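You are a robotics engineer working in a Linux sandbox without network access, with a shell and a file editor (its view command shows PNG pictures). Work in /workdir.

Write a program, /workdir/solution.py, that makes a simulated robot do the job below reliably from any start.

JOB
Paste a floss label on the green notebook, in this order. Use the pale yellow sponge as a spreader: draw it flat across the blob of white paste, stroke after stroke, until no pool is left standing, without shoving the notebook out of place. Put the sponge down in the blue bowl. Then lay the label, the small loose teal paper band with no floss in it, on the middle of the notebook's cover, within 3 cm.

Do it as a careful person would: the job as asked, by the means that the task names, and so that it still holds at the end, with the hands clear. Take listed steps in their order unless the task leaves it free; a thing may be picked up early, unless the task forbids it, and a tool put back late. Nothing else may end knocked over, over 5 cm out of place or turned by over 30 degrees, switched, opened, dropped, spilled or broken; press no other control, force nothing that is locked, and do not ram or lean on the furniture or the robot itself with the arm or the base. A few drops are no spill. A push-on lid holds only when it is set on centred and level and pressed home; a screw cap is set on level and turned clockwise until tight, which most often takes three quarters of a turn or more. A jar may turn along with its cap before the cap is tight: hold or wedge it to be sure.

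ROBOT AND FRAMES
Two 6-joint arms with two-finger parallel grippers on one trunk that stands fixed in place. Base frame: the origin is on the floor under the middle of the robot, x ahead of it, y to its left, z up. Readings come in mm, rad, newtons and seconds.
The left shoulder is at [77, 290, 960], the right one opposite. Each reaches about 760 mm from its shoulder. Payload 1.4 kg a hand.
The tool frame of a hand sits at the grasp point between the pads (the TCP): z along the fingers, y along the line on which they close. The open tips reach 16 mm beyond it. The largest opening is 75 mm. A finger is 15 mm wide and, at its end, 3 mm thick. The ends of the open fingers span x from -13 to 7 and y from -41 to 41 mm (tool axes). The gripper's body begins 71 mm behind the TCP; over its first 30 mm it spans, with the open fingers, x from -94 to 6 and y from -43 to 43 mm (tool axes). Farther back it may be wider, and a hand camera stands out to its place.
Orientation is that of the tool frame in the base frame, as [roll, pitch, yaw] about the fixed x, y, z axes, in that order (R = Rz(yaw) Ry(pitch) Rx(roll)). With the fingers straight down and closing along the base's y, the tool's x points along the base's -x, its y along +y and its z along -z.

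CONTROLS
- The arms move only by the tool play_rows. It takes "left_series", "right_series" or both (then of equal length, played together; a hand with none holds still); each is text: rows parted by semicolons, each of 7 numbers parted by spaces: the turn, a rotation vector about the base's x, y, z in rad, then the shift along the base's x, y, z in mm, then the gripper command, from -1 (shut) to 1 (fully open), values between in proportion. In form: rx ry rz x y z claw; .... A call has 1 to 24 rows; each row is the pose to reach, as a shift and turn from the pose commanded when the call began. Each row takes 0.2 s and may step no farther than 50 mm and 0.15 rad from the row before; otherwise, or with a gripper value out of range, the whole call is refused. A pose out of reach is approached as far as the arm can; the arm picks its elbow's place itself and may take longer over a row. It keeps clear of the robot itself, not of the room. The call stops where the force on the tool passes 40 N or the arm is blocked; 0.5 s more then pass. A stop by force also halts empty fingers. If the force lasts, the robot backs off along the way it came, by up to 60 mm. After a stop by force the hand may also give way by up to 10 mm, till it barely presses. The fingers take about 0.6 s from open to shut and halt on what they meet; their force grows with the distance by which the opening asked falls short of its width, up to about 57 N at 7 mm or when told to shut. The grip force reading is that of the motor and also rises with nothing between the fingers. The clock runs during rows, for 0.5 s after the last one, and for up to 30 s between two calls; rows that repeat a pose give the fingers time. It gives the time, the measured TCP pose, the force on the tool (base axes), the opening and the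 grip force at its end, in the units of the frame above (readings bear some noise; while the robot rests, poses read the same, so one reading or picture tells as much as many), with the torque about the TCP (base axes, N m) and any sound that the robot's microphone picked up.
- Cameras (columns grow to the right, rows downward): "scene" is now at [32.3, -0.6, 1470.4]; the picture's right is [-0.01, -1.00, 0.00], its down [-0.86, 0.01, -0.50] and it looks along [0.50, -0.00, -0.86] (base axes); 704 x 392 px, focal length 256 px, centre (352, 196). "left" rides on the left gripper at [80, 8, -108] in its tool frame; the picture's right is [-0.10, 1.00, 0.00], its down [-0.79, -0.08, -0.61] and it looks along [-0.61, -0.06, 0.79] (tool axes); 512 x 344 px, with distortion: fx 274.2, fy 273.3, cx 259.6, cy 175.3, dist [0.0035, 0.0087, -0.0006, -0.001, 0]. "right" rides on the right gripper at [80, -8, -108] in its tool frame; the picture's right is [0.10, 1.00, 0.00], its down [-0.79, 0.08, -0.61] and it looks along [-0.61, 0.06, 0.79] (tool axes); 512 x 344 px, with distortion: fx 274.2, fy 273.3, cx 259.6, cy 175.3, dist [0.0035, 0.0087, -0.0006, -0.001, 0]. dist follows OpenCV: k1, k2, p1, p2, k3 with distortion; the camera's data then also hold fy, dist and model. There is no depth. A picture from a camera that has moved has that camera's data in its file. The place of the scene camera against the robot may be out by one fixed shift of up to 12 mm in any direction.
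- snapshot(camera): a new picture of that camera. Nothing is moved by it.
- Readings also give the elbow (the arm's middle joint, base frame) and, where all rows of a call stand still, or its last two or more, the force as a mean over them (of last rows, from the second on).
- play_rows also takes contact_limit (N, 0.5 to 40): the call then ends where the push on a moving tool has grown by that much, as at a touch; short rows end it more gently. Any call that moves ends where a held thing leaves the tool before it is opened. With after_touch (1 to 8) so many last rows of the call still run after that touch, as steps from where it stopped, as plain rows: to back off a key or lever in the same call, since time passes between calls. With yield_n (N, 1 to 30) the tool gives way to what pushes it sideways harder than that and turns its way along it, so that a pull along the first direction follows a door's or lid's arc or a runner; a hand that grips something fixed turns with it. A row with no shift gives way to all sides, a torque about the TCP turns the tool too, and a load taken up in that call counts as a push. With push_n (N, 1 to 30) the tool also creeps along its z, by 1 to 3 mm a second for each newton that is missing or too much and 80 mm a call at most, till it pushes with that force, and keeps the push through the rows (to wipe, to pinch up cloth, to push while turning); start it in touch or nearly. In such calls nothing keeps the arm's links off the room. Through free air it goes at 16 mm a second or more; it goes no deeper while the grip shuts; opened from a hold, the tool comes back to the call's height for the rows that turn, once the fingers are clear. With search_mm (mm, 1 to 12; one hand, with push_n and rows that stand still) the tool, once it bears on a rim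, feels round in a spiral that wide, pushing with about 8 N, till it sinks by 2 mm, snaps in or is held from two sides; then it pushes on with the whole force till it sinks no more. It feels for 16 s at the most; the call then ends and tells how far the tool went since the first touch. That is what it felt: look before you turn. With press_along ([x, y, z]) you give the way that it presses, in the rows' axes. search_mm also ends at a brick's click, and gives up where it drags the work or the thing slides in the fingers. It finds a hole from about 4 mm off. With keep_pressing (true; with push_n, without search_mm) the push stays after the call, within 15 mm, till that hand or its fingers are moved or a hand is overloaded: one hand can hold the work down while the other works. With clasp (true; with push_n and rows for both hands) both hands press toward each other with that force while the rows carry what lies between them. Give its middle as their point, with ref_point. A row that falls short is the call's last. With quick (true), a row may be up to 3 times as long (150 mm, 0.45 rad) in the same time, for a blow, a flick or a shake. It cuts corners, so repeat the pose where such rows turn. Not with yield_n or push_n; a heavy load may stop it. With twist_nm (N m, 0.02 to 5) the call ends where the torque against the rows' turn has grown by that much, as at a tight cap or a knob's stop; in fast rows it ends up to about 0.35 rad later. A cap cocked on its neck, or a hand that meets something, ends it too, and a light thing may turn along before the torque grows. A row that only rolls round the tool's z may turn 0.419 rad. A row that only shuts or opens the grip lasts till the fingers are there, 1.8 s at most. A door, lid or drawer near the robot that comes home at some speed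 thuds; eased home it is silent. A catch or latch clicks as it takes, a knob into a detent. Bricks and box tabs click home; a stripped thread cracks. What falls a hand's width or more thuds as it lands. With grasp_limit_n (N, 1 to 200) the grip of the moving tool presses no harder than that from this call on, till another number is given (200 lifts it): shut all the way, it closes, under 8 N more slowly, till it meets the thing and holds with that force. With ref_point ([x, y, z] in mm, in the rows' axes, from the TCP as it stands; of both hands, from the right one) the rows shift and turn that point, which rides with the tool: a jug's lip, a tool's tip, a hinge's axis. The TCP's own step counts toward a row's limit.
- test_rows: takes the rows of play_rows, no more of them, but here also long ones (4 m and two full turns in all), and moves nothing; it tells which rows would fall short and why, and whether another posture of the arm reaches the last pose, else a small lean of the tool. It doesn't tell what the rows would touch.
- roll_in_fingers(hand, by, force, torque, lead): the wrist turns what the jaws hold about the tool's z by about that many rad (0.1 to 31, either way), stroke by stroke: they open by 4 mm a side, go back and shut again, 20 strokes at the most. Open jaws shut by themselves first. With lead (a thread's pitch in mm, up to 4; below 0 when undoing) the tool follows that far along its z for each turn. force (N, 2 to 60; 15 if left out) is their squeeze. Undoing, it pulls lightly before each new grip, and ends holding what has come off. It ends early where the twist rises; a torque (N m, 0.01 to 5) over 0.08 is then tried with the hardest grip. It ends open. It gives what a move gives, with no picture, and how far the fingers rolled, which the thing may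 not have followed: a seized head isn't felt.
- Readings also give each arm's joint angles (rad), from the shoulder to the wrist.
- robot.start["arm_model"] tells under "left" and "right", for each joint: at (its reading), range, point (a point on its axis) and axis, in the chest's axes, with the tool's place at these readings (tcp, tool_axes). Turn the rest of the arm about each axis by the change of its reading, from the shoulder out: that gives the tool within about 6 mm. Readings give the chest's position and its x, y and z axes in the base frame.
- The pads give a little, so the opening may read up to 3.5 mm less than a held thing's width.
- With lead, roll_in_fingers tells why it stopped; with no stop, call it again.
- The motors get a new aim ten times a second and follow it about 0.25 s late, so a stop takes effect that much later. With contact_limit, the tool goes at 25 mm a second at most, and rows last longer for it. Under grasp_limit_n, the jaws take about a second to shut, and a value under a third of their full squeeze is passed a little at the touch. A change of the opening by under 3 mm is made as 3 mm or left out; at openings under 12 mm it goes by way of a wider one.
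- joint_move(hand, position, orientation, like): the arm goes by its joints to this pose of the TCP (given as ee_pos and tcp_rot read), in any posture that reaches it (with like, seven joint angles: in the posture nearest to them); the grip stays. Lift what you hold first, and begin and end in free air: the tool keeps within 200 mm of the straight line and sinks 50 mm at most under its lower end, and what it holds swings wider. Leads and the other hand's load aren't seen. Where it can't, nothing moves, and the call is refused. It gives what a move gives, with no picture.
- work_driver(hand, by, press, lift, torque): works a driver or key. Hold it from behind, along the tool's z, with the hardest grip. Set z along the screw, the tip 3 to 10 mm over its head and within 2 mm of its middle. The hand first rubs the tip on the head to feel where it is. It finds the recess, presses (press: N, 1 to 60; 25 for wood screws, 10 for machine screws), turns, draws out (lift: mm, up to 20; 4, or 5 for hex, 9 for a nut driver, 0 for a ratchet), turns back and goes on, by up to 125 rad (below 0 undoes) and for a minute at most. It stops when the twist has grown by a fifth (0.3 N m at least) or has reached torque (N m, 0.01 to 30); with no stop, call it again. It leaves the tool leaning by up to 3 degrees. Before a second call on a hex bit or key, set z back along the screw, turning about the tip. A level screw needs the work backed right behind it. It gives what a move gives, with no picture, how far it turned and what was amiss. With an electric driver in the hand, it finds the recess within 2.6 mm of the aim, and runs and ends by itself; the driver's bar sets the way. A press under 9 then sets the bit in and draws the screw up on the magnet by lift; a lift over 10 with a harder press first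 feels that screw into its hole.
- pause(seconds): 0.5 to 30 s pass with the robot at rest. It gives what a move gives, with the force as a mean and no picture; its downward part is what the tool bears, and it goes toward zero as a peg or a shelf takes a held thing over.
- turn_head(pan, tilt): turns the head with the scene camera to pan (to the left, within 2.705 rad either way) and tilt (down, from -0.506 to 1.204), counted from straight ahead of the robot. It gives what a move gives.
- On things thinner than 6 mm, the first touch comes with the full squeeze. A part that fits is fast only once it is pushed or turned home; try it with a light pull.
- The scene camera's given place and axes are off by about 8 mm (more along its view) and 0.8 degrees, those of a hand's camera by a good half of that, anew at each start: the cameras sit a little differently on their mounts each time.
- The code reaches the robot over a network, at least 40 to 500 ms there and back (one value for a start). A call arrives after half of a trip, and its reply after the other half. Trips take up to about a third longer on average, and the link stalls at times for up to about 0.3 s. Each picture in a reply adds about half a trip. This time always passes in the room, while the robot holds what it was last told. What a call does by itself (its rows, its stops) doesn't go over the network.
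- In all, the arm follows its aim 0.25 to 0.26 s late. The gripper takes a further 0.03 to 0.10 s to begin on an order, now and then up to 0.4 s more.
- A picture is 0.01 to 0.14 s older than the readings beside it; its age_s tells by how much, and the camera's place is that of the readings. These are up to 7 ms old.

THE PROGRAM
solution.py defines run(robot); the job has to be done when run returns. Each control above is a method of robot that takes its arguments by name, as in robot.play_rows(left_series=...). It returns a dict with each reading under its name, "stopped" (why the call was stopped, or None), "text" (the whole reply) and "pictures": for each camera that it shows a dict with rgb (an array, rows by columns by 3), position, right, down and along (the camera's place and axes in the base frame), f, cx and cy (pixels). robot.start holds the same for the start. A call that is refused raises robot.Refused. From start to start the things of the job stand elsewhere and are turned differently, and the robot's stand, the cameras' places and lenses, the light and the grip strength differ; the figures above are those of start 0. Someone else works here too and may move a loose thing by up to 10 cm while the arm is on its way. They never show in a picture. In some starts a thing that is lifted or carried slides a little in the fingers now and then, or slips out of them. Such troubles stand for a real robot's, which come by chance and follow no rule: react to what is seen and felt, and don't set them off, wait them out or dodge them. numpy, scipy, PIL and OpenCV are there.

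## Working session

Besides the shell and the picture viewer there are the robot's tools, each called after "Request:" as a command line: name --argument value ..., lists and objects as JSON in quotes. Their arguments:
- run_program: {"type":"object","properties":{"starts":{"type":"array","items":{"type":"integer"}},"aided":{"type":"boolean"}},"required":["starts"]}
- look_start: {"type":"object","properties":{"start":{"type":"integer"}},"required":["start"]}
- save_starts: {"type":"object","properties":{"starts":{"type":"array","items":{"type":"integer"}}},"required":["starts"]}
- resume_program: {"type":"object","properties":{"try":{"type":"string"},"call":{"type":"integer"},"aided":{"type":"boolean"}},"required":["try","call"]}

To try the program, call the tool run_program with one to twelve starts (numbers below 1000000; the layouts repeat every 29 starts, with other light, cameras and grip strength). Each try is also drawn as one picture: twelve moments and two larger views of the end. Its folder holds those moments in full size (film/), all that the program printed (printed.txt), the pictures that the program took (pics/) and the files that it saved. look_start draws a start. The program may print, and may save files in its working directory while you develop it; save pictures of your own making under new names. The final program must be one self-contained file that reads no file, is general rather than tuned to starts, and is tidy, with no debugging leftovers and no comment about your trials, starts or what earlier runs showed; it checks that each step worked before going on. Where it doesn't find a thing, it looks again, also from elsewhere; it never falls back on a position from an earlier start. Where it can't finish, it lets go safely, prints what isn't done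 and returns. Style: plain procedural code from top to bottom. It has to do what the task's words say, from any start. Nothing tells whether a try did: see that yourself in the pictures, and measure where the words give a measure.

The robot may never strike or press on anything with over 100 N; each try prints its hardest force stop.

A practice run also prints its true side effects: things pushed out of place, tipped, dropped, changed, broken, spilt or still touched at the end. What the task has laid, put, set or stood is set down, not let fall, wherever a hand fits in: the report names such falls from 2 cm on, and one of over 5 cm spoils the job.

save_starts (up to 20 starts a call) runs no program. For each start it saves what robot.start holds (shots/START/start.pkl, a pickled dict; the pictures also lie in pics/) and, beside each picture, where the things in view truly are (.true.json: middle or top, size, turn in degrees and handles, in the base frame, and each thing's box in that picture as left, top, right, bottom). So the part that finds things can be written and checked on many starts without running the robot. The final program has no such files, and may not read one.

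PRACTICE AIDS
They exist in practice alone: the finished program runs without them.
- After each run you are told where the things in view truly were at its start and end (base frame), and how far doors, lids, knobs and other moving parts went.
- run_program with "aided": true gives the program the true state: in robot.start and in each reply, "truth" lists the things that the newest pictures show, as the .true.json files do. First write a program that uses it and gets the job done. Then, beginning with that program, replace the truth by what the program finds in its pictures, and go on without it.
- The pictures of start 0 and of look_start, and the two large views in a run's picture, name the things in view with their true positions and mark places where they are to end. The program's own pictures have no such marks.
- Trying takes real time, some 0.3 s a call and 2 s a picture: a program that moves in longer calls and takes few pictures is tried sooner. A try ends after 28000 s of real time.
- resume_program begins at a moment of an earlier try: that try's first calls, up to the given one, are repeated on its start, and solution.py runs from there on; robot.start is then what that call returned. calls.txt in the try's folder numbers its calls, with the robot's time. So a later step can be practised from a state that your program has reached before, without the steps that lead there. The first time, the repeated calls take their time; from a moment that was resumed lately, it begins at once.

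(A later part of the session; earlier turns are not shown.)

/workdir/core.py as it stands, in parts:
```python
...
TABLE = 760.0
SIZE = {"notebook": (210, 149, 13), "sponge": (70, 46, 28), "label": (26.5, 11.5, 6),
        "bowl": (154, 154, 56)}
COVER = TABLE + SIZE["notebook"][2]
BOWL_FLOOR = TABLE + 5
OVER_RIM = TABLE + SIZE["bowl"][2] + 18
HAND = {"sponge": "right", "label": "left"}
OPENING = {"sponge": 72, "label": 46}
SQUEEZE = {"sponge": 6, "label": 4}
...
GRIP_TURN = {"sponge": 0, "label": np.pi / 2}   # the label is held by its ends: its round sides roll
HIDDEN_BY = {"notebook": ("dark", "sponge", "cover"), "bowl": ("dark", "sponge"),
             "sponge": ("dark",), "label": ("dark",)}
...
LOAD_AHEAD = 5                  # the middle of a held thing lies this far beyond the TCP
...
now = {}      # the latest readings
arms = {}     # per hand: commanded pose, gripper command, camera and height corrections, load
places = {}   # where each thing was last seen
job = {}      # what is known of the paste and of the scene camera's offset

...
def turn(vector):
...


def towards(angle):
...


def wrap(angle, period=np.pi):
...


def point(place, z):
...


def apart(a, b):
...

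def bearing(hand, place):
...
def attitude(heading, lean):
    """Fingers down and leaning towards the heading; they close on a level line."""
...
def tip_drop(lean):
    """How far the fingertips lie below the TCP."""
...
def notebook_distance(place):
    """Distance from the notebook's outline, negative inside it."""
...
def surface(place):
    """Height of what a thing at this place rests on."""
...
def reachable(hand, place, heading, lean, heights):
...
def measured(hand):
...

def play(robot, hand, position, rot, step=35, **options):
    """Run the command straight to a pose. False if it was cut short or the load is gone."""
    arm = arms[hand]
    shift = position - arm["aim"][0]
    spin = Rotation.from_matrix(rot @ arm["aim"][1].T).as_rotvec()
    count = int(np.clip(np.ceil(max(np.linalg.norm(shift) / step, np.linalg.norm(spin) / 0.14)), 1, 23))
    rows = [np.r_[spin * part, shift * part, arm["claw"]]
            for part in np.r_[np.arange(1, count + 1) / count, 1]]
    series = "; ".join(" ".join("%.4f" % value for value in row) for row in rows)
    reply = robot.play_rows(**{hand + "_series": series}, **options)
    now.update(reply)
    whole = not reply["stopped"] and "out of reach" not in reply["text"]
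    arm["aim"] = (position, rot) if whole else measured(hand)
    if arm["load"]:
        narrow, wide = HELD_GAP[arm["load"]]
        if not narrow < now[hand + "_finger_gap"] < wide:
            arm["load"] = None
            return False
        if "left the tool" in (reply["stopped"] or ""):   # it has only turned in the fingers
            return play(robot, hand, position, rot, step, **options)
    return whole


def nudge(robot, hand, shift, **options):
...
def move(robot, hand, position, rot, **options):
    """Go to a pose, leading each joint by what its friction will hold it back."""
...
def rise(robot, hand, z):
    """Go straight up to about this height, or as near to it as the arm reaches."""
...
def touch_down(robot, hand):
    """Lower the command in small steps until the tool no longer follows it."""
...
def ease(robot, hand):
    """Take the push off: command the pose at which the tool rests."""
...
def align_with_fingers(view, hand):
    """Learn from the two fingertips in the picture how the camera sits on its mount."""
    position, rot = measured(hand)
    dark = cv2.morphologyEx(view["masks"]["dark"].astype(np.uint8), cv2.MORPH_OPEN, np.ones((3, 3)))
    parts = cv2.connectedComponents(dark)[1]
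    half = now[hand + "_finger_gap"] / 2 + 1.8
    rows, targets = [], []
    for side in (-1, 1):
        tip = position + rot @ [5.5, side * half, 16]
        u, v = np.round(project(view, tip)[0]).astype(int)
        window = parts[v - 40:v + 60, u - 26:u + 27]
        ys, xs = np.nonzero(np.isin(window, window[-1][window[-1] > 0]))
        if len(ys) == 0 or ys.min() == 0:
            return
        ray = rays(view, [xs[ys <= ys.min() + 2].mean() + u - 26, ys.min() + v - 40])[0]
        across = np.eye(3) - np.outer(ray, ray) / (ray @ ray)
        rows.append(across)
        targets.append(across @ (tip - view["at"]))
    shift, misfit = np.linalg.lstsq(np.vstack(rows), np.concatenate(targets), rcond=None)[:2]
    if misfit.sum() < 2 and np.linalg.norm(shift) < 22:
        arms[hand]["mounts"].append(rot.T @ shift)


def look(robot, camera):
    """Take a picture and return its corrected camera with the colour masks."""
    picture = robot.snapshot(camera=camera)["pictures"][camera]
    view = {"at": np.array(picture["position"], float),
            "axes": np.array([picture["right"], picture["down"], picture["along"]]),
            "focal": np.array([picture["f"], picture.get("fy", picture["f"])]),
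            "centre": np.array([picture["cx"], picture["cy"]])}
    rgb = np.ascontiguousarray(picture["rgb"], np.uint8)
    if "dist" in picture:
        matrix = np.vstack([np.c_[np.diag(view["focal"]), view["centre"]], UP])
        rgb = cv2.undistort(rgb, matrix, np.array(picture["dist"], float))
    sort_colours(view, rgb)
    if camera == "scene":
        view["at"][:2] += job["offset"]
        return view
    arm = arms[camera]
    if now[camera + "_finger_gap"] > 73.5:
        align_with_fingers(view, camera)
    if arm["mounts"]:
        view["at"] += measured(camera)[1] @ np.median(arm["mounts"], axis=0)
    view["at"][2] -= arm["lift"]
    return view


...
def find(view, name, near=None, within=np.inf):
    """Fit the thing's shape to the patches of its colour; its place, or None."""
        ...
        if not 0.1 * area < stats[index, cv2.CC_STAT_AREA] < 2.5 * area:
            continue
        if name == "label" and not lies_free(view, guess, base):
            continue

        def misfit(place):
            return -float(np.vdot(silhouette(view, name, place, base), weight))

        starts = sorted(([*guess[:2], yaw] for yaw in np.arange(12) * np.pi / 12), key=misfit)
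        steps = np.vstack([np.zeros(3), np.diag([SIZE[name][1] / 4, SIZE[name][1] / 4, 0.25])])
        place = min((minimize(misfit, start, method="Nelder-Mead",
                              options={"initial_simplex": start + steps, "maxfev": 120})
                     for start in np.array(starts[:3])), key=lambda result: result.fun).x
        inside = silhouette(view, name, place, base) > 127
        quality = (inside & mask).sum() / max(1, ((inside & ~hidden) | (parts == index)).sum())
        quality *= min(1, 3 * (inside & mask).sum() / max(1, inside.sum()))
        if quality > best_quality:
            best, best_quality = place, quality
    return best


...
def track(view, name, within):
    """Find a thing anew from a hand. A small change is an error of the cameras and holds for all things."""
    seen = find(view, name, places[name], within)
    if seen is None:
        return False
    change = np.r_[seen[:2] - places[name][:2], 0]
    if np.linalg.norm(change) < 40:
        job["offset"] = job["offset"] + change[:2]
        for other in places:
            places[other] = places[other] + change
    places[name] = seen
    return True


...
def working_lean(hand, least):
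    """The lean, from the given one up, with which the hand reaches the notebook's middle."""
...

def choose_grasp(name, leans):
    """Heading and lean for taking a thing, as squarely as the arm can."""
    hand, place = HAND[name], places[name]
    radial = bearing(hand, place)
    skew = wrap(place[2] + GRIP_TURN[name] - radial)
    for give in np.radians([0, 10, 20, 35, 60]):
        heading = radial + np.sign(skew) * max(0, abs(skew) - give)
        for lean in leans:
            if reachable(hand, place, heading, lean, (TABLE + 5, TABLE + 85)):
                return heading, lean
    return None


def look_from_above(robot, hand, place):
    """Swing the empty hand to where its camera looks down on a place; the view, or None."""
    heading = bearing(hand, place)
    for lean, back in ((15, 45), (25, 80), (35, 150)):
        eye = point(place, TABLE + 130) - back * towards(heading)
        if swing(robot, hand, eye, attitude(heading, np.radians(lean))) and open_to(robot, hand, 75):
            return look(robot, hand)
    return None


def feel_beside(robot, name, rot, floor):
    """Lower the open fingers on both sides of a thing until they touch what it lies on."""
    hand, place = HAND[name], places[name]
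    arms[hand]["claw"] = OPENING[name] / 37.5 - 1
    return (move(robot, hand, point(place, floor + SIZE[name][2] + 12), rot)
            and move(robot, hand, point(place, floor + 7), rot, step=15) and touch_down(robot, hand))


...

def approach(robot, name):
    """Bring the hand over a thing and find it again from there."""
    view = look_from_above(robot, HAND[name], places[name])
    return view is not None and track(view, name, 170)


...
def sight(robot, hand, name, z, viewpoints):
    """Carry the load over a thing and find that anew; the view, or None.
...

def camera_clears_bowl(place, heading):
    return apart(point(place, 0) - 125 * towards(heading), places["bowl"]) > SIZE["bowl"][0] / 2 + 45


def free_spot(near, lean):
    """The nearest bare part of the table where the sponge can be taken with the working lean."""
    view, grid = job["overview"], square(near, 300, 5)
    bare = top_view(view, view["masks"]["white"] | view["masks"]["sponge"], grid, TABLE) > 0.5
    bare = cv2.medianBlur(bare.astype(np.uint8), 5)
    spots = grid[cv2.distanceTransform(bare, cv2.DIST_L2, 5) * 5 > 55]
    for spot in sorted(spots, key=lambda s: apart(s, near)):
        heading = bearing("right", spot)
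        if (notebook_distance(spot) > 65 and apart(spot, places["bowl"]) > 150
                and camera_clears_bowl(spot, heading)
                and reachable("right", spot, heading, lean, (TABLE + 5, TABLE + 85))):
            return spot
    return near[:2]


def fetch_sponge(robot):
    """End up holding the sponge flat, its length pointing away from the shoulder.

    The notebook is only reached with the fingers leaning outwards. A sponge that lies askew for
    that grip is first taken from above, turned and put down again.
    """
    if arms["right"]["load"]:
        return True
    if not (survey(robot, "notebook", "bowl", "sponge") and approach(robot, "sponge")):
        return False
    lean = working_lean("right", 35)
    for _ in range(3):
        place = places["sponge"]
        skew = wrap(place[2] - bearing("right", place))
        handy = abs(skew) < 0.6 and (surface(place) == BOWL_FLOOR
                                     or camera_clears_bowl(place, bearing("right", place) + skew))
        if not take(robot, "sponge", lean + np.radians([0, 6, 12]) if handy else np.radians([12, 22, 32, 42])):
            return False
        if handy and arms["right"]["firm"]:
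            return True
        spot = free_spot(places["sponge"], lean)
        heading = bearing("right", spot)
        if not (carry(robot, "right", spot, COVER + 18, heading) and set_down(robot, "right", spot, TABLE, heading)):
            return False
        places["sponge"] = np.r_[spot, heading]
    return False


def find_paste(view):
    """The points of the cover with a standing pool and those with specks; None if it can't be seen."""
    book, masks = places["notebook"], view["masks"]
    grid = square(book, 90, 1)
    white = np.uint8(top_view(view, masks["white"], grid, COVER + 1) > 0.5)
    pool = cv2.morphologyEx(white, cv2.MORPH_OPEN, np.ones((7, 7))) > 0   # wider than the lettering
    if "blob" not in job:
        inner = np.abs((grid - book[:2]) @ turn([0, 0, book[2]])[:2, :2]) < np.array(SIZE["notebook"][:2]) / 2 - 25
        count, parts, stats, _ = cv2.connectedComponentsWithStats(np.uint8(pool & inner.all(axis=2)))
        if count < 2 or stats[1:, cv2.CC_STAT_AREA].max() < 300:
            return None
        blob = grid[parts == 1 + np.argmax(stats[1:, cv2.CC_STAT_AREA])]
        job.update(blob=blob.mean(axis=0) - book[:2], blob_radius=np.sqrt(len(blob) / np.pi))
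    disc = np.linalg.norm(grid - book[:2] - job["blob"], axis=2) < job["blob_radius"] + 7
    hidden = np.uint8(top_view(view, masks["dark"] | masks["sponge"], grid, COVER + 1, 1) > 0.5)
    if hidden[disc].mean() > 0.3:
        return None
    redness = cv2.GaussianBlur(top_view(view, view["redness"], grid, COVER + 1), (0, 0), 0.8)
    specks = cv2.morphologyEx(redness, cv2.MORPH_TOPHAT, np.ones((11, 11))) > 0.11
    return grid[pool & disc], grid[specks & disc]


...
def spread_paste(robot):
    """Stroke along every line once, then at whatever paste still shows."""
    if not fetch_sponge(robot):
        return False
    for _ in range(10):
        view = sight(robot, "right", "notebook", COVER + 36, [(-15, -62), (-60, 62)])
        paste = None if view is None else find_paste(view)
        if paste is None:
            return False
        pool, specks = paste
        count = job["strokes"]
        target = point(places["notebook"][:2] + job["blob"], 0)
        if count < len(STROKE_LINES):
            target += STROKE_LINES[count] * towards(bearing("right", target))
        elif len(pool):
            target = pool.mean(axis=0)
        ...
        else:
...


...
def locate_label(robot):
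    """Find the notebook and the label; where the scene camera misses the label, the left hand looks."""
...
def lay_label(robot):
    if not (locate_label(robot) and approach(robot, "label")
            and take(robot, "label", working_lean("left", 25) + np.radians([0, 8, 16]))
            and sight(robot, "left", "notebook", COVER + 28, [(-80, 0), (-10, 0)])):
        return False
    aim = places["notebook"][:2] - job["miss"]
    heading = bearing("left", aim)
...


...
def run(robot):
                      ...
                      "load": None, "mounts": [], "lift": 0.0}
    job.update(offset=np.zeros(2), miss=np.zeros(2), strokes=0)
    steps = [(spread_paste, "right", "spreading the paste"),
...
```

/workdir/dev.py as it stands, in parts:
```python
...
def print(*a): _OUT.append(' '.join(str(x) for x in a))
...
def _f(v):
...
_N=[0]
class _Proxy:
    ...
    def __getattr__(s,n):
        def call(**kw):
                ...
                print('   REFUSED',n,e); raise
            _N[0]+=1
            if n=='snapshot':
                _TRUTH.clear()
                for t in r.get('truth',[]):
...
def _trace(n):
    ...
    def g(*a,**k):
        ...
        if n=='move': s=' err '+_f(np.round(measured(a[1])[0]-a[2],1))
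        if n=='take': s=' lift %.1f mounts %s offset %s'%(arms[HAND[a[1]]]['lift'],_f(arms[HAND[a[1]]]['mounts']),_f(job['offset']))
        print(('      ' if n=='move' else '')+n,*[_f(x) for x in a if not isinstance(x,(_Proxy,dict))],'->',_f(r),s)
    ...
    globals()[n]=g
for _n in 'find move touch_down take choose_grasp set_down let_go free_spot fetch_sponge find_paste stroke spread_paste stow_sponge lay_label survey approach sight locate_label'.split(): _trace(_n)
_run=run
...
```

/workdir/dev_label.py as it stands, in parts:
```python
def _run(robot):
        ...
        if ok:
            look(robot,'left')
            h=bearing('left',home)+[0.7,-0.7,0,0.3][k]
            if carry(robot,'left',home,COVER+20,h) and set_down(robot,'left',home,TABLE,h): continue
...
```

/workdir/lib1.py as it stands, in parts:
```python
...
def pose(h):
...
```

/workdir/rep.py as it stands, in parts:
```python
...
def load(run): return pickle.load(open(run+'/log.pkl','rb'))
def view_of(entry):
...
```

Request:
run_program --starts '[8]' --aided true

```text
start 8: the program ran to its end; ended at 71 s after 285 calls; force stops 0; side effects: none; picture: runs/015_start8/film.png
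truly, at the start (base frame, mm): dabbing sponge middle [382.0, -104.0, 774.0]; water bowl top [362.0, -363.0, 765.0], turned -52.0 degrees; empty skein band middle [304.0, 411.0, 763.0], turned 60.0 degrees; pattern notebook middle [440.0, 50.0, 766.0], turned 0.0 degrees; water bowl middle [362.0, -363.0, 788.0], turned -52.0 degrees; practice hoop middle [640.0, -148.0, 765.0], turned -70.0 degrees; floss cone middle [615.0, -320.0, 824.0], turned -90.0 degrees
truly, at the end (base frame, mm): dabbing sponge middle [382.0, -104.0, 774.0]; water bowl top [362.0, -363.0, 765.0], turned -52.0 degrees; empty skein band middle [304.0, 411.0, 763.0], turned 60.0 degrees; pattern notebook middle [440.0, 50.0, 766.0], turned 0.0 degrees; water bowl middle [362.0, -363.0, 788.0], turned -52.0 degrees; floss cone middle [615.0, -320.0, 824.0], turned -90.0 degrees; practice hoop middle [640.0, -148.0, 765.0], turned -70.0 degrees; winder chuck middle [615.0, -430.0, 806.0], turned to 0.0 degrees (shut 0.0, open 360.0); linen cloth middle [686.0, 284.0, 764.0], its own corners [[638.0, 260.0, 788.0], [648.0, 189.0, 762.0], [757.0, 205.0, 761.0], [741.0, 383.0, 760.0]], 95% lying open; winder crank middle [584.0, -530.0, 823.0], turned to 0.0 degrees (shut 0.0, open 360.0); tiger embroidery hoop middle [714.0, 251.0, 767.0], turned -90.0 degrees; empty spool middle [715.0, -350.0, 780.0], turned -90.0 degrees; empty spool middle [730.0, -305.0, 780.0], turned -90.0 degrees; butter floss skein middle [742.0, 404.0, 766.0], turned -90.0 degrees
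truly, parts that move: winder chuck turns from 0 (shut) to 360 (open) degrees: 0 at the start, 0 to 0 on the way, 0 at the end; winder crank turns from 0 (shut) to 360 (open) degrees: 0 at the start, 0 to 0 on the way, 0 at the end
e', 'centre': [615.0, -320.0, 824.0], 'size': [48.0, 47.0, 96.0], 'yaw': -90.0, 'tilt': 0, 'foot_top_z': [776.0, 872.0]}, {'name': 'practice hoop', 'centre': [640.0, -148.0, 765.0], 'size': [158.0, 169.0, 11.0], 'yaw': -70.0, 'tilt': 0, 'foot_top_z': [760.0, 771.0]}, {'name': 'winder chuck', 'centre': [615.0, -430.0, 806.0], 'moves': 'turns', 'axis': [0.0, 0.0, 1.0], 'pivot': [615.0, -430.0, 802.0], 'now': 0.0, 'shut_open': [0.0, 360.0]}, {'name': 'linen cloth', 'centre': [686.0, 284.0, 764.0], 'corners': [[781.0, 259.0, 760.0], [741.0, 383.0, 760.0], [609.0, 260.0, 764.0], [648.0, 189.0, 762.0]], 'top_z': 788.0, 'own_corners': [[638.0, 260.0, 788.0], [648.0, 189.0, 762.0], [757.0, 205.0, 761.0], [741.0, 383.0, 760.0]], 'lies_open': 0.95}, {'name': 'winder crank', 'centre': [584.0, -530.0, 823.0], 'handles': [[567.0, -530.0, 836.0]], 'moves': 'turns', 'axis': [0.0, 0.0, 1.0], 'pivot': [615.0, -530.0, 802.0], 'now': 0.0, 'shut_open': [0.0, 360.0]}, {'name': 'tiger embroidery hoop', 'centre': [714.0, 251.0, 767.0], 'size': [108.0, 116.0, 13.0], 'yaw': -90.0, 'tilt': 0, 'foot_top_z': [760.0, 773.0]}, {'name': 'empty spool', 'centre': [715.0, -350.0, 780.0], 'size': [30.0, 29.0, 40.0], 'yaw': -90.0, 'tilt': 0, 'foot_top_z': [760.0, 800.0]}, {'name': 'butter floss skein', 'centre': [742.0, 404.0, 766.0], 'size': [126.0, 75.0, 12.0], 'yaw': -90.0, 'tilt': 0, 'foot_top_z': [760.0, 772.0]}], 'pictures': {}}
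left 280 140  | 10 ooooo | 25 ooBBo
left 310 140  | 10 ooooo | 25 ooooo
left 350 140  | 10 ooooo | 25 ooooo
left 280 220  | 10 ooooo | 25 ooBBo
left 310 220  | 10 ooooo | 25 ooooo
left 350 220  | 10 ooooo | 25 ooooo
left 280 300  | 10 ooooo | 25 ooBBo
left 310 300  | 10 ooooo | 25 ooooo
left 350 300  | 10 ooooo | 25 ooooo
left 280 400  | 10 ooooo | 25 oBBoo
left 310 400  | 10 ooooo | 25 ooooo
left 350 400  | 10 ooooo | 25 ooooo
left 280 460  | 10 ooooo | 25 ooBoo
left 310 460  | 10 ooooo | 25 ooooo
left 350 460  | 10 ooooo | 25 ooooo
right 280 -80  | 12 ooooo | 35 Boo | 45 BBo
right 310 -80  | 12 ooooo | 35 Boo | 45 Boo
right 350 -80  | 12 ooooo | 35 ooo | 45 ooo
right 280 -140  | 12 ooooo | 35 BBo | 45 BBo
right 310 -140  | 12 ooooo | 35 Boo | 45 Boo
right 350 -140  | 12 ooooo | 35 ooo | 45 ooo
right 280 -200  | 12 ooooo | 35 BBo | 45 B-o
right 310 -200  | 12 ooooo | 35 Boo | 45 BBo
right 350 -200  | 12 ooooo | 35 ooo | 45 ooo
right 280 -260  | 12 ooooo | 35 BBo | 45 B-B
right 310 -260  | 12 ooooo | 35 BBo | 45 B-o
right 350 -260  | 12 ooooo | 35 ooo | 45 ooo
```

```bash
cd /workdir; head -2 runs/015_start8/printed.txt | sed "s/'truth.*//" | cut -c1-1500
```

```text
{'stopped': None, 'text': "left hand would fall short: row 1 (row 1: the arm would meet the robot's body; short by 14.0 mm and 0.017 rad; no clear posture reaches the last pose from here; it does with the tool turned by [-0.244, 0.017, -0.105] rad about the base axes)", 'left hand would fall short': "row 1 (row 1: the arm would meet the robot's body; short by 14.0 mm and 0.017 rad; no clear posture reaches the last pose from here; it does with the tool turned by [-0.244, 0.017, -0.105] rad about the base axes)", 
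{'stopped': None, 'text': 'every row is in reach', 'every row is in reach': '', 
```

```bash
cd /workdir; python3 - <<'E'
import re,glob,numpy as np
for d in sorted(glob.glob('runs/01[23]_start*')):
    held=False; v=[]; first=[]
    prev=None
    for l in open(d+'/trace.txt'):
        m=re.search(r'gap ([\d.]+)/([\d.]+)',l)
        if m:
            g,f=map(float,m.groups())
            if held and g<56: v.append((g,f))
            if held and g>=56: held=False
            prev=(g,f)
        if l.startswith('take sponge') and 'True' in l: held=True; first.append(prev)
    v=np.array(v); print(d[5:],v.min(0),v.max(0),first, re.findall(r'take sponge.*lift (\S+)',open(d+'/trace.txt').read()))
E
```

```text
012_start1 [33.9  3.3] [33.9  4.8] [(33.9, 3.8)] ['-5.6']
012_start10 [30.4  3.3] [34.6  7.3] [(34.2, 3.9), (30.4, 4.6), (33.0, 4.0)] ['-1.6', '-5.4', '-5.8']
012_start2 [33.1  3.2] [37.4  5.6] [(36.7, 4.5), (37.4, 3.9)] ['1.4', '7.5']
012_start3 [33.8  3.4] [36.7  5.3] [(36.4, 3.7), (33.8, 4.4)] ['-1.6', '-2.4']
012_start4 [31.6  3.4] [32.1  5.9] [(31.6, 4.2)] ['-1.5']
012_start5 [32.7  4.1] [32.9  6.2] [(32.7, 4.0)] ['1.5']
012_start6 [34.2  3.4] [37.5  5.4] [(37.5, 4.0)] ['6.2']
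012_start7 [35.3  3.6] [35.3  5.6] [(38.4, 3.7), (35.3, 4.2)] ['0.6', '6.8']
012_start8 [34.   3.2] [37.8  5.8] [(34.0, 4.0), (37.8, 4.1)] ['0.2', '0.5']
012_start9 [34.6  2.9] [38.5  5.4] [(38.5, 3.6), (34.6, 3.9)] ['-0.5', '-1.2']
013_start11 [35.1  3.2] [35.3  5.1] [(35.1, 3.8)] ['-6.4']
013_start12 [31.9  3.4] [40.   6.6] [(31.9, 3.9), (38.9, 4.1), (40.0, 4.1), (40.0, 3.3), (38.6, 3.9)] ['3.6', '10.5', '10.5', '10.5', '10.5']
013_start13 [32.4  3.3] [35.8  6.5] [(32.4, 4.2), (34.7, 4.1)] ['-1.3', '-1.5']
013_start14 [32.6  3.6] [32.6  5.3] [(32.6, 4.1)] ['-12.1']
013_start15 [37.5  3.2] [37.5  4.5] [(37.5, 4.0)] ['5.6']
013_start16 [32.8  3.4] [32.8  4.9] [(32.8, 4.0)] ['-6.6']
013_start17 [35.1  3. ] [37.5  4.9] [(37.5, 3.6), (37.0, 4.0)] ['3.6', '9.6']
013_start18 [33.5  3. ] [33.6  5.2] [(33.7, 3.4)] ['-1.7']
013_start19 [32.  3.] [36.2  5.6] [(36.2, 3.4)] ['1.8']
013_start6 [36.5  3.3] [36.8  4.8] [(37.5, 3.6)] ['7.1']
```

```bash
cd /workdir; python3 - <<'E'
import re
s=open('core.py').read()
def rep(a,b,n=1):
    global s
    assert s.count(a)==n,(a,s.count(a))
    s=s.replace(a,b)
def cut(start,end,new):
    global s
    i=s.index(start); j=s.index(end,i); s=s[:i]+new+s[j:]

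cut('OPENING = {','HIDDEN_BY','''# Ways to take a thing, best first: (turn against its length, opening). The label's round sides roll.
GRIPS = {"sponge": [(0, 72)], "label": [(np.pi / 2, 46), (0, 30)]}
SQUEEZE = {"sponge": 6, "label": 7}
LEEWAY = {"sponge": 18, "label": 5}
HELD_GAP = {"sponge": (18, 52), "label": (3, 31)}
''')
rep('''job = {}      # what is known of the paste and of the scene camera's offset''','''job = {}      # the overview of the table and what is known of the paste''')
rep('''        if not narrow < now[hand + "_finger_gap"] < wide:''','''        if not (narrow < now[hand + "_finger_gap"] < wide and now[hand + "_gripper_force"] > 1):''')
cut('def play(robot','    reply = robot.play_rows','''def row_to(hand, position, rot):
    """The turn and the shift from the commanded pose to this one."""
    aim_position, aim_rot = arms[hand]["aim"]
    return np.r_[Rotation.from_matrix(rot @ aim_rot.T).as_rotvec(), position - aim_position]


def series(hand, rows):
    text = "; ".join(" ".join("%.4f" % value for value in [*row, arms[hand]["claw"]]) for row in rows)
    return {hand + "_series": text}


def workable(robot, hand, place, heading, lean):
    """True if the hand can come down on this place, clear of the robot's body and of the bowl."""
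    camera = point(place, 0) - 125 * towards(heading)
    if ("bowl" in places and surface(place) != BOWL_FLOOR and lean > 0.5
            and apart(camera, places["bowl"]) < SIZE["bowl"][0] / 2 + 45):
        return False
    if not reachable(hand, place, heading, lean, (TABLE + 5, TABLE + 85)):
        return False
    row = row_to(hand, point(place, TABLE + 5) - [12, 0, 0], attitude(heading, lean))
    return "fall short" not in robot.test_rows(**series(hand, [row]))["text"]


def play(robot, hand, position, rot, step=35, **options):
    """Run the command straight to a pose. False if it was cut short or the load is gone."""
    arm = arms[hand]
    row = row_to(hand, position, rot)
    count = int(np.clip(np.ceil(max(np.linalg.norm(row[3:]) / step, np.linalg.norm(row[:3]) / 0.14)), 1, 23))
    rows = np.outer(np.r_[np.arange(1, count + 1) / count, 1], row)
''')
rep('''robot.play_rows(**{hand + "_series": series}, **options)''','''robot.play_rows(**series(hand, rows), **options)''')
rep('''np.linalg.norm(shift) < 22''','''np.linalg.norm(shift) < 16''')
rep('''        view["at"][:2] += job["offset"]
''','')
rep('''        starts = sorted(([*guess[:2], yaw] for yaw in np.arange(12) * np.pi / 12), key=misfit)
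''','''        starts = sorted(([*guess[:2], yaw] for yaw in np.arange(12) * np.pi / 12), key=misfit)[:3]
        if near is not None:
            starts.append(near)
''')
rep('''np.array(starts[:3])''','''np.array(starts)''')
rep('''        job["offset"] = job["offset"] + change[:2]
''','''        job["overview"]["at"] += change
''')
rep('np.linalg.norm(change) < 40','np.linalg.norm(change) < 45')

cut('def choose_grasp','def look_from_above','''def level_ground(place, heading, opening):
    """True if both open fingertips come down on the surface that the thing at this place lies on."""
    tips = [point(place, 0) + turn([0, 0, heading]) @ [along, side * (opening / 2 + 10), 0]
            for along in (-10, 10) for side in (-1, 1)]
    return all(surface(tip) == surface(place) != BOWL_FLOOR for tip in tips)


def choose_grasp(robot, name, leans):
    """Heading, lean and opening for taking a thing, as squarely as the arm can."""
    hand, place = HAND[name], places[name]
    radial = bearing(hand, place)
    options = []
    for rank, (twist, opening) in enumerate(GRIPS[name]):
        skew = wrap(place[2] + twist - radial)
        for give in (0, 10, 20, 35, 60):
            heading = radial + np.sign(skew) * max(0, abs(skew) - np.radians(give))
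            cost = give + 25 * rank + 30 * (not level_ground(place, heading, opening))
            options.append((cost, heading, opening))
    for _, heading, opening in sorted(options):
        for lean in leans:
            if workable(robot, hand, place, heading, lean):
                return heading, lean, opening
    return None


''')
cut('def feel_beside','def approach','''def grasp_pose(name, place, heading, lean, clearance):
    """The pose with the fingertips about a thing at this place, that far above what it lies on."""
    z = surface(place) + tip_drop(lean) + arms[HAND[name]]["lift"] + clearance
    return point(place, z) - LOAD_AHEAD * towards(heading), attitude(heading, lean)


def hover(robot, name, leans):
    """Line the open hand up just over a thing, following it if it has been moved; the grasp, or None."""
    hand = HAND[name]
    for _ in range(5):
        planned = places[name]
        grasp = choose_grasp(robot, name, leans)
        if not (grasp and move(robot, hand, *grasp_pose(name, planned, *grasp[:2], SIZE[name][2] + 24))
                and track(look(robot, hand), name, 130)):
            return None
        if apart(places[name], planned) < 8 and abs(wrap(places[name][2] - planned[2])) < 0.2:
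            return grasp
    return None


def feel_beside(robot, name, heading, lean, opening):
    """Lower the open fingers on both sides of a thing until they touch; its place from there, or None."""
    hand, place = HAND[name], places[name]
    arms[hand]["claw"] = opening / 37.5 - 1
    if not (move(robot, hand, *grasp_pose(name, place, heading, lean, SIZE[name][2] + 12), grasp_limit_n=200)
            and move(robot, hand, *grasp_pose(name, place, heading, lean, 7), step=15)
            and touch_down(robot, hand)):
        return None
    raised = measured(hand)[0][2] - surface(place) - tip_drop(lean)
    arms[hand]["firm"] = level_ground(place, heading, opening) and raised < 16
    if arms[hand]["firm"]:
        arms[hand]["lift"] = raised
    seen = find(look(robot, hand), name, place, 50)
    if seen is None or apart(seen, place) > 30 or abs(wrap(seen[2] - place[2])) > 0.35:
        return None
    return seen


def shut(robot, name):
    """Shut the fingers gently until they stand still."""
    hand = HAND[name]
    arms[hand]["claw"] = -1
    for _ in range(4):
        gap = now[hand + "_finger_gap"]
        if not nudge(robot, hand, np.zeros(3), grasp_limit_n=SQUEEZE[name]) or gap - now[hand + "_finger_gap"] < 1:
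            return


def take(robot, name, leans):
    """Close in on a thing by sight, feel the surface beside it, grip it and lift it."""
    hand, arm = HAND[name], arms[HAND[name]]
    grasp = hover(robot, name, leans)
    if grasp is None:
        return False
    heading, lean, _ = grasp
    for _ in range(3):
        aimed, seen = places[name], feel_beside(robot, name, *grasp)
        if seen is None:
            return False
        places[name] = seen
        if apart(grasp_pose(name, seen, heading, lean, 0)[0], measured(hand)[0]) < LEEWAY[name]:
            break
    if name == "sponge":   # gripped a little higher, so that it stands out below the fingertips
        position, rot = grasp_pose(name, (aimed + seen) / 2, heading, lean, 0)
        move(robot, hand, point(position, measured(hand)[0][2] + (8 if arm["firm"] else 3)), rot)
    else:
        ease(robot, hand)
    shut(robot, name)
    position, base = measured(hand)[0], surface(seen)
    arm.update(load=name, lean=lean, hang=position[2] - base,
               origin=(position + LOAD_AHEAD * towards(heading), base, heading))
    return rise(robot, hand, (OVER_RIM if base == BOWL_FLOOR else COVER + 22) + arm["hang"])


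''')
cut('def camera_clears_bowl','def free_spot','')
rep('def free_spot(near, lean):','def free_spot(robot, near, lean):')
cut('''        heading = bearing("right", spot)
        if (notebook_distance(spot) > 65''','''    return near[:2]''','''        if (notebook_distance(spot) > 75 and apart(spot, places["bowl"]) > 150
                and workable(robot, "right", spot, bearing("right", spot), lean + 0.1)):
            return spot
''')
rep('''    spots = grid[cv2.distanceTransform(bare, cv2.DIST_L2, 5) * 5 > 55]
''','''    spots = grid[::2, ::2][cv2.distanceTransform(bare, cv2.DIST_L2, 5)[::2, ::2] * 5 > 55]
''')
rep('''        handy = abs(skew) < 0.6 and (surface(place) == BOWL_FLOOR
                                     or camera_clears_bowl(place, bearing("right", place) + skew))
''','''        handy = abs(skew) < 0.6 and workable(robot, "right", place, bearing("right", place) + skew, lean)
''')
rep('''free_spot(places["sponge"], lean)''','''free_spot(robot, places["sponge"], lean)''')
rep('''    return grid[pool & disc], grid[specks & disc]''','''    return grid[pool & disc], grid[specks & disc & (cv2.dilate(hidden, np.ones((11, 11))) == 0)]''')
rep('[(-15, -62), (-60, 62)]','[(-5, -74), (-60, 70)]')
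rep('''    if not (locate_label(robot) and approach(robot, "label")
            and take(robot, "label", working_lean("left", 25) + np.radians([0, 8, 16]))
            and sight(robot, "left", "notebook", COVER + 28, [(-80, 0), (-10, 0)])):
        return False
''','''    if not (locate_label(robot) and approach(robot, "label") and take(robot, "label", np.radians([15, 25, 35, 45]))):
        return False
    arms["left"]["lean"] = working_lean("left", 25)
    if not sight(robot, "left", "notebook", COVER + 28, [(-80, 0), (-10, 0)]):
        return False
''')
rep('job.update(offset=np.zeros(2), miss=np.zeros(2), strokes=0)','job.update(miss=np.zeros(2), strokes=0)')
open('core.py','w').write(s)

d=open('dev.py').read()
d=d.replace(""" offset %s'%(arms[HAND[a[1]]]['lift'],_f(arms[HAND[a[1]]]['mounts']),_f(job['offset']))""","""'%(arms[HAND[a[1]]]['lift'],_f(arms[HAND[a[1]]]['mounts'][-2:]))""")
d=d.replace("            _N[0]+=1\n","            _N[0]+=1\n            if n=='test_rows' and 'short' in r['text']: print('   test',r['text'][:110])\n")
d=d.replace("'find move touch_down take","'find move touch_down hover feel_beside take")
open('dev.py','w').write(d)
d=open('dev_label.py').read()
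d=d.replace('offset=np.zeros(2), ','').replace('working_lean("left", 25) + np.radians([0, 8, 16])','np.radians([15, 25, 35, 45])').replace("            look(robot,'left')\n","            look(robot,'left'); arms['left']['lean']=working_lean('left',25)\n")
open('dev_label.py','w').write(d)
E
python3 - <<'E'
import rep,core,numpy as np
L=rep.load('runs/013_start12')
for i in range(7,15):
    v=rep.view_of(L[i]); t=L[i][4]['notebook']['centre']
    print(i,np.round(core.find(v,'notebook',np.array([443,61,1.62]),200),2),t)
E
cat core.py dev.py dev_label.py > solution.py
```

```text
7 [436.69  59.39   1.64] [440.0, 50.0, 766.0]
8 [442.9   60.7    1.62] [440.0, 50.0, 766.0]
9 [443.02  60.48   1.62] [440.0, 50.0, 766.0]
10 [440.93  56.85   1.61] [440.0, 50.0, 766.0]
11 [459.01  53.93   1.64] [440.0, 50.0, 766.0]
12 [467.71  40.92   3.16] [440.0, 50.0, 766.0]
13 [438.27  70.34   1.57] [440.0, 50.0, 766.0]
14 [458.6   55.15   1.12] [440.0, 50.0, 766.0]
```

```bash
cd /workdir; python3 - <<'E'
s=open('core.py').read()
def rep(a,b,n=1):
    global s
    assert s.count(a)==n,(a,s.count(a))
    s=s.replace(a,b)
rep('''        if near is not None:
            starts.append(near)
''','''        if near is not None and name == "notebook":   # a part of it alone would not tell its turn
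            starts = [near, [*guess[:2], near[2]]]
''')
rep('[(-5, -74), (-60, 70)]','[(-5, -74), (-50, -85)]')
open('core.py','w').write(s)
E
python3 - <<'E'
import rep,core,numpy as np
L=rep.load('runs/013_start12')
for i in range(7,15):
    v=rep.view_of(L[i]); t=L[i][4]['notebook']['centre']
    print(i,np.round(core.find(v,'notebook',np.array([443,61,1.62]),200),2),np.round(core.find(v,'notebook',np.array([403,141,1.32]),200),2),t)
E
cat core.py dev.py dev_label.py > solution.py
```

```text
7 [436.97  59.27   1.63] [437.3   59.17   1.63] [440.0, 50.0, 766.0]
8 [443.04  60.72   1.62] [442.96  60.72   1.62] [440.0, 50.0, 766.0]
9 [443.05  60.45   1.62] [443.03  60.47   1.62] [440.0, 50.0, 766.0]
10 [441.13  57.02   1.61] [441.17  56.99   1.61] [440.0, 50.0, 766.0]
11 [459.07  54.11   1.65] [459.03  54.07   1.65] [440.0, 50.0, 766.0]
12 [438.99  70.5    1.59] [439.17  70.41   1.58] [440.0, 50.0, 766.0]
13 [438.3   70.34   1.57] [438.44  70.28   1.57] [440.0, 50.0, 766.0]
14 [441.32  71.99   1.5 ] [441.44  71.96   1.5 ] [440.0, 50.0, 766.0]
```

Request:
run_program --starts '[6,8,19,11]' --aided true

```text
start 6: the program ran to its end; ended at 168 s after 149 calls; force stops 0; side effects: none; picture: runs/016_start6/film.png
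truly, at the start (base frame, mm): dabbing sponge middle [498.0, -110.0, 774.0]; water bowl top [449.0, -322.0, 765.0], turned -107.0 degrees; empty skein band middle [400.0, 214.0, 763.0], turned 21.0 degrees; pattern notebook middle [540.0, 45.0, 766.0], turned 2.0 degrees; water bowl middle [449.0, -322.0, 788.0], turned -107.0 degrees
truly, at the end (base frame, mm): dabbing sponge middle [498.0, -110.0, 774.0]; water bowl top [449.0, -322.0, 765.0], turned -107.0 degrees; empty skein band middle [398.0, 200.0, 763.0], turned 74.0 degrees; pattern notebook middle [540.0, 45.0, 766.0], turned 2.0 degrees; linen cloth middle [786.0, 284.0, 764.0], its own corners [[738.0, 260.0, 788.0], [748.0, 189.0, 762.0], [857.0, 205.0, 761.0], [841.0, 383.0, 760.0]], 95% lying open; water bowl middle [449.0, -322.0, 788.0], turned -107.0 degrees; tiger embroidery hoop middle [814.0, 251.0, 767.0], turned -90.0 degrees
grip True 26.0 4.1 ; grip True 26.0 5.4 ; grip True 26.0 6.9 ; grip True 26.0 6.9 ;  strokes 0

start 8: the program ran to its end; ended at 152 s after 129 calls; force stops 0; side effects: none; picture: runs/016_start8/film.png
truly, at the start (base frame, mm): dabbing sponge middle [382.0, -104.0, 774.0]; water bowl top [362.0, -363.0, 765.0], turned -52.0 degrees; empty skein band middle [304.0, 411.0, 763.0], turned 60.0 degrees; pattern notebook middle [440.0, 50.0, 766.0], turned 0.0 degrees; water bowl middle [362.0, -363.0, 788.0], turned -52.0 degrees; practice hoop middle [640.0, -148.0, 765.0], turned -70.0 degrees; floss cone middle [615.0, -320.0, 824.0], turned -90.0 degrees
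truly, at the end (base frame, mm): dabbing sponge middle [382.0, -104.0, 774.0]; water bowl top [362.0, -363.0, 765.0], turned -52.0 degrees; empty skein band middle [329.0, 453.0, 763.0], turned 112.0 degrees; pattern notebook middle [440.0, 50.0, 766.0], turned 0.0 degrees; water bowl middle [362.0, -363.0, 788.0], turned -52.0 degrees; linen cloth middle [686.0, 284.0, 764.0], its own corners [[638.0, 260.0, 788.0], [648.0, 189.0, 762.0], [757.0, 205.0, 761.0], [741.0, 383.0, 760.0]], 95% lying open; parked thread middle [693.0, 295.0, 773.0]; parked thread middle [696.0, 298.0, 773.0]; butter floss skein middle [742.0, 404.0, 766.0], turned -90.0 degrees; tiger embroidery hoop middle [714.0, 251.0, 767.0], turned -90.0 degrees
grip True 25.8 7.4 ; grip True 25.8 6.5 ; grip True 25.8 5.3 ; grip True 25.8 7.0 ;  strokes 0

start 19: the program ran to its end; ended at 172 s after 126 calls; force stops 0; side effects: none; picture: runs/016_start19/film.png
truly, at the start (base frame, mm): dabbing sponge middle [408.0, -193.0, 774.0]; water bowl top [473.0, -337.0, 765.0], turned -4.0 degrees; empty skein band middle [554.0, 237.0, 763.0], turned -4.0 degrees; pattern notebook middle [490.0, 0.0, 766.0], turned 0.0 degrees; water bowl middle [473.0, -337.0, 788.0], turned -4.0 degrees; practice hoop middle [690.0, -198.0, 765.0], turned -70.0 degrees
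truly, at the end (base frame, mm): dabbing sponge middle [408.0, -193.0, 774.0]; water bowl top [473.0, -337.0, 765.0], turned -4.0 degrees; empty skein band middle [574.0, 231.0, 763.0], turned 79.0 degrees; pattern notebook middle [490.0, 0.0, 766.0], turned 0.0 degrees; linen cloth middle [736.0, 234.0, 764.0], its own corners [[688.0, 210.0, 788.0], [698.0, 139.0, 762.0], [807.0, 155.0, 761.0], [791.0, 333.0, 760.0]], 95% lying open; tiger embroidery hoop middle [764.0, 201.0, 767.0], turned -90.0 degrees; butter floss skein middle [792.0, 354.0, 766.0], turned -90.0 degrees; floss skein middle [870.0, 222.0, 768.0], turned -90.0 degrees; flame floss skein middle [856.0, 209.0, 768.0], turned -90.0 degrees; salmon floss skein middle [882.0, 229.0, 768.0], turned -90.0 degrees; floss skein middle [888.0, 309.0, 768.0], turned -90.0 degrees; thread offcut middle [875.0, 113.0, 761.0]; rust floss skein middle [876.0, 341.0, 764.0], turned -90.0 degrees; clear floss sleeve middle [903.0, 211.0, 774.0], turned -90.0 degrees; navy floss skein middle [885.0, 353.0, 767.0], turned -90.0 degrees; floss skein middle [904.0, 225.0, 770.0], turned -90.0 degrees
truly, parts that move: hoop thumb screw turns from -360 (shut) to 360 (open) degrees: -0 at the start, -0 to -0 on the way, -0 at the end
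grip True 25.7 9.0 ; grip True 25.9 6.1 ; grip True 25.7 9.3 ; grip True 25.9 5.3 ;  strokes 0

start 11: the program ran to its end; ended at 140 s after 109 calls; force stops 0; side effects: none; picture: runs/016_start11/film.png
truly, at the start (base frame, mm): dabbing sponge middle [317.0, -200.0, 774.0]; water bowl top [407.0, -394.0, 765.0], turned 141.0 degrees; empty skein band middle [299.0, 224.0, 763.0], turned -141.0 degrees; pattern notebook middle [440.0, 50.0, 766.0], turned 0.0 degrees; water bowl middle [407.0, -394.0, 788.0], turned 141.0 degrees; floss cone middle [615.0, -320.0, 824.0], turned -90.0 degrees; winder chuck middle [615.0, -430.0, 806.0], turned to 0.0 degrees (shut 0.0, open 360.0); practice hoop middle [640.0, -148.0, 765.0], turned -70.0 degrees; winder crank middle [584.0, -530.0, 823.0], turned to 0.0 degrees (shut 0.0, open 360.0); empty spool middle [715.0, -350.0, 780.0], turned -90.0 degrees; empty spool middle [730.0, -305.0, 780.0], turned -90.0 degrees
truly, at the end (base frame, mm): dabbing sponge middle [317.0, -200.0, 774.0]; water bowl top [407.0, -394.0, 765.0], turned 141.0 degrees; empty skein band middle [300.0, 232.0, 763.0], turned -165.0 degrees; pattern notebook middle [440.0, 50.0, 766.0], turned 0.0 degrees; water bowl middle [407.0, -394.0, 788.0], turned 141.0 degrees; linen cloth middle [686.0, 284.0, 764.0], its own corners [[638.0, 260.0, 788.0], [648.0, 189.0, 762.0], [757.0, 205.0, 761.0], [741.0, 383.0, 760.0]], 95% lying open; tiger embroidery hoop middle [714.0, 251.0, 767.0], turned -90.0 degrees
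truly, parts that move: winder chuck turns from 0 (shut) to 360 (open) degrees: 0 at the start, 0 to 0 on the way, 0 at the end; winder crank turns from 0 (shut) to 360 (open) degrees: 0 at the start, 0 to 0 on the way, 0 at the end
grip True 26.0 6.2 ; grip True 25.8 5.5 ; grip True 26.0 4.0 ; grip False 75.0 0.1 ; set_down left [308 238 0.97] 760.00 -0.25 -> False  | take label [0.26 0.44 0.61 0.79] -> False  lift 2.1 mounts ([-6.22 -0. strokes 0
```

```bash
cd /workdir; awk '/take label/{c++} c>=3' runs/016_start11/trace.txt | cut -c1-260 | head -60
```

```text
take label [0.26 0.44 0.61 0.79] -> True  lift 2.1 mounts ([-6.60 -0.37 7], [-6.65 -0.26 6.18])
  #85 snap16 left
    #86 play t108 [303.0, 240.3, 814.0] F[4.8, 1.1, -2.0] gap 26.0/4.5  
      move left [304 239 813] [R] -> True  err [-0.60 1.40 0.70]
    #87 play t109 [302.7, 238.3, 793.6] F[-0.2, 0.7, 2.6] gap 26.0/4.6  ["left hand out of reach, approached as far as the arm can:row 3 (row 3: the arm would meet the robot's body; short by 9.0 mm and 0.0 rad)"]
      move left [304 239 787] [R] -> False  err [-0.90 -0.60 6.30]
set_down left [308 238 0.97] 760.00 -0.25 -> False 
    #88 play t110 [300.4, 238.7, 813.6] F[0.6, 0.1, -2.2] gap 26.0/4.6  
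      move left [303 238 815] [R] -> True  err [-2.30 0.40 -1.70]
    #89 play t112 [300.9, 238.6, 812.8] F[-2.9, -0.2, -0.1] gap 26.0/4.3  
      move left [304 239 815] [R] -> True  err [-3.20 -0.20 -2.50]
    #90 play t114 [297.4, 240.3, 783.4] F[-0.7, -0.1, 1.8] gap 26.0/4.5  
      move left [304 239 787] [R] -> True  err [-6.70 1.50 -3.90]
    #91 play t115 [297.5, 240.3, 780.4] F[0.1, -1.2, 3.2] gap 26.0/4.3  
    #92 play t116 [297.5, 240.1, 780.0] F[-1.1, 0.7, 7.5] gap 26.0/4.8  
    #93 play t117 [297.7, 240.3, 779.4] F[-3.9, 1.4, 13.1] gap 26.0/4.6  
    #94 play t118 [297.8, 240.5, 779.0] F[-6.2, 0.6, 16.9] gap 25.8/4.0  
touch_down left -> True 
    #95 play t120 [297.5, 240.4, 780.4] F[2.5, -0.5, 5.0] gap 26.0/4.9  
    #96 play t121 [291.8, 237.3, 780.9] F[-0.2, -0.6, 6.2] gap 41.6/0.1  
    #97 play t123 [289.1, 238.0, 816.4] F[0.6, -0.4, -3.0] gap 42.0/0.0  
      move left [292 237 816] [R] -> True  err [-2.70 0.70 0.50]
set_down left [307 235 780] 760.00 -0.99 -> True 
let_go left -> None 
    #98 play t124 [287.4, 239.8, 899.8] F[0.0, 1.1, -2.6] gap 42.0/0.1  
      move left [289 238 900] [R] -> True  err [-1.70 1.80 -0.20]
    #99 join t126 [133.4, 558.6, 959.6] F[-1.2, -1.0, -0.8] gap 42.0/0.0  
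  #100 snap17 scene
find notebook -> [450 64 1.57]  err [10 14] z766
find bowl -> [409 -374 3.02]  err [1.99 20] z788
find sponge -> [323 -185 0.59]  err [5.60 15] z774
find label -> [309 245 0.64]  err [9 13] z763
survey notebook label -> True 
locate_label -> True 
    #101 join t129 [266.2, 253.8, 890.2] F[1.6, -0.6, 0.8] gap 42.0/0.1  
    #102 play t130 [265.2, 254.7, 890.0] F[1.1, 0.0, 0.1] gap 75.0/0.0  
  #103 snap18 left
find label [309 245 0.64] 170 -> [309 233 0.56]  err [9 0.75] z763
approach label -> True 
choose_grasp label [0.26 0.44 0.61 0.79] -> (-1.01, 0.26, 46) 
    #105 play t133 [298.7, 238.6, 804.0] F[-3.1, 0.2, 0.7] gap 75.0/0.1  
      move left [306 237 809] [R] -> True  err [-7 1.60 -5.40]
  #106 snap19 left
find label [309 233 0.56] 130 -> None 
hover label [0.26 0.44 0.61 0.79] -> None 
take label [0.26 0.44 0.61 0.79] -> False  lift 2.1 mounts ([-6.22 -0.46 7], [-7 -0.42 7])
    #107 play t135 [299.0, 238.8, 804.1] F[-0.3, -0.4, 1.1] gap 75.0/0.1  
    #108 play t138 [299.3, 239.3, 804.3] F[0.1, 0.3, 0.5] gap 41.0/0.1  
    #109 play t140 [299.1, 239.0, 840.1] F[0.0, 1.2, -2.4] gap 41.0/0.1  
      move left [299 239 839] [R] -> True  err [-0.20 -0.30 0.80]
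let_go left -> None 
```

```bash
cd /workdir; python3 rep.py runs/016_start11 17 18 19
```

```text
(no output)
```

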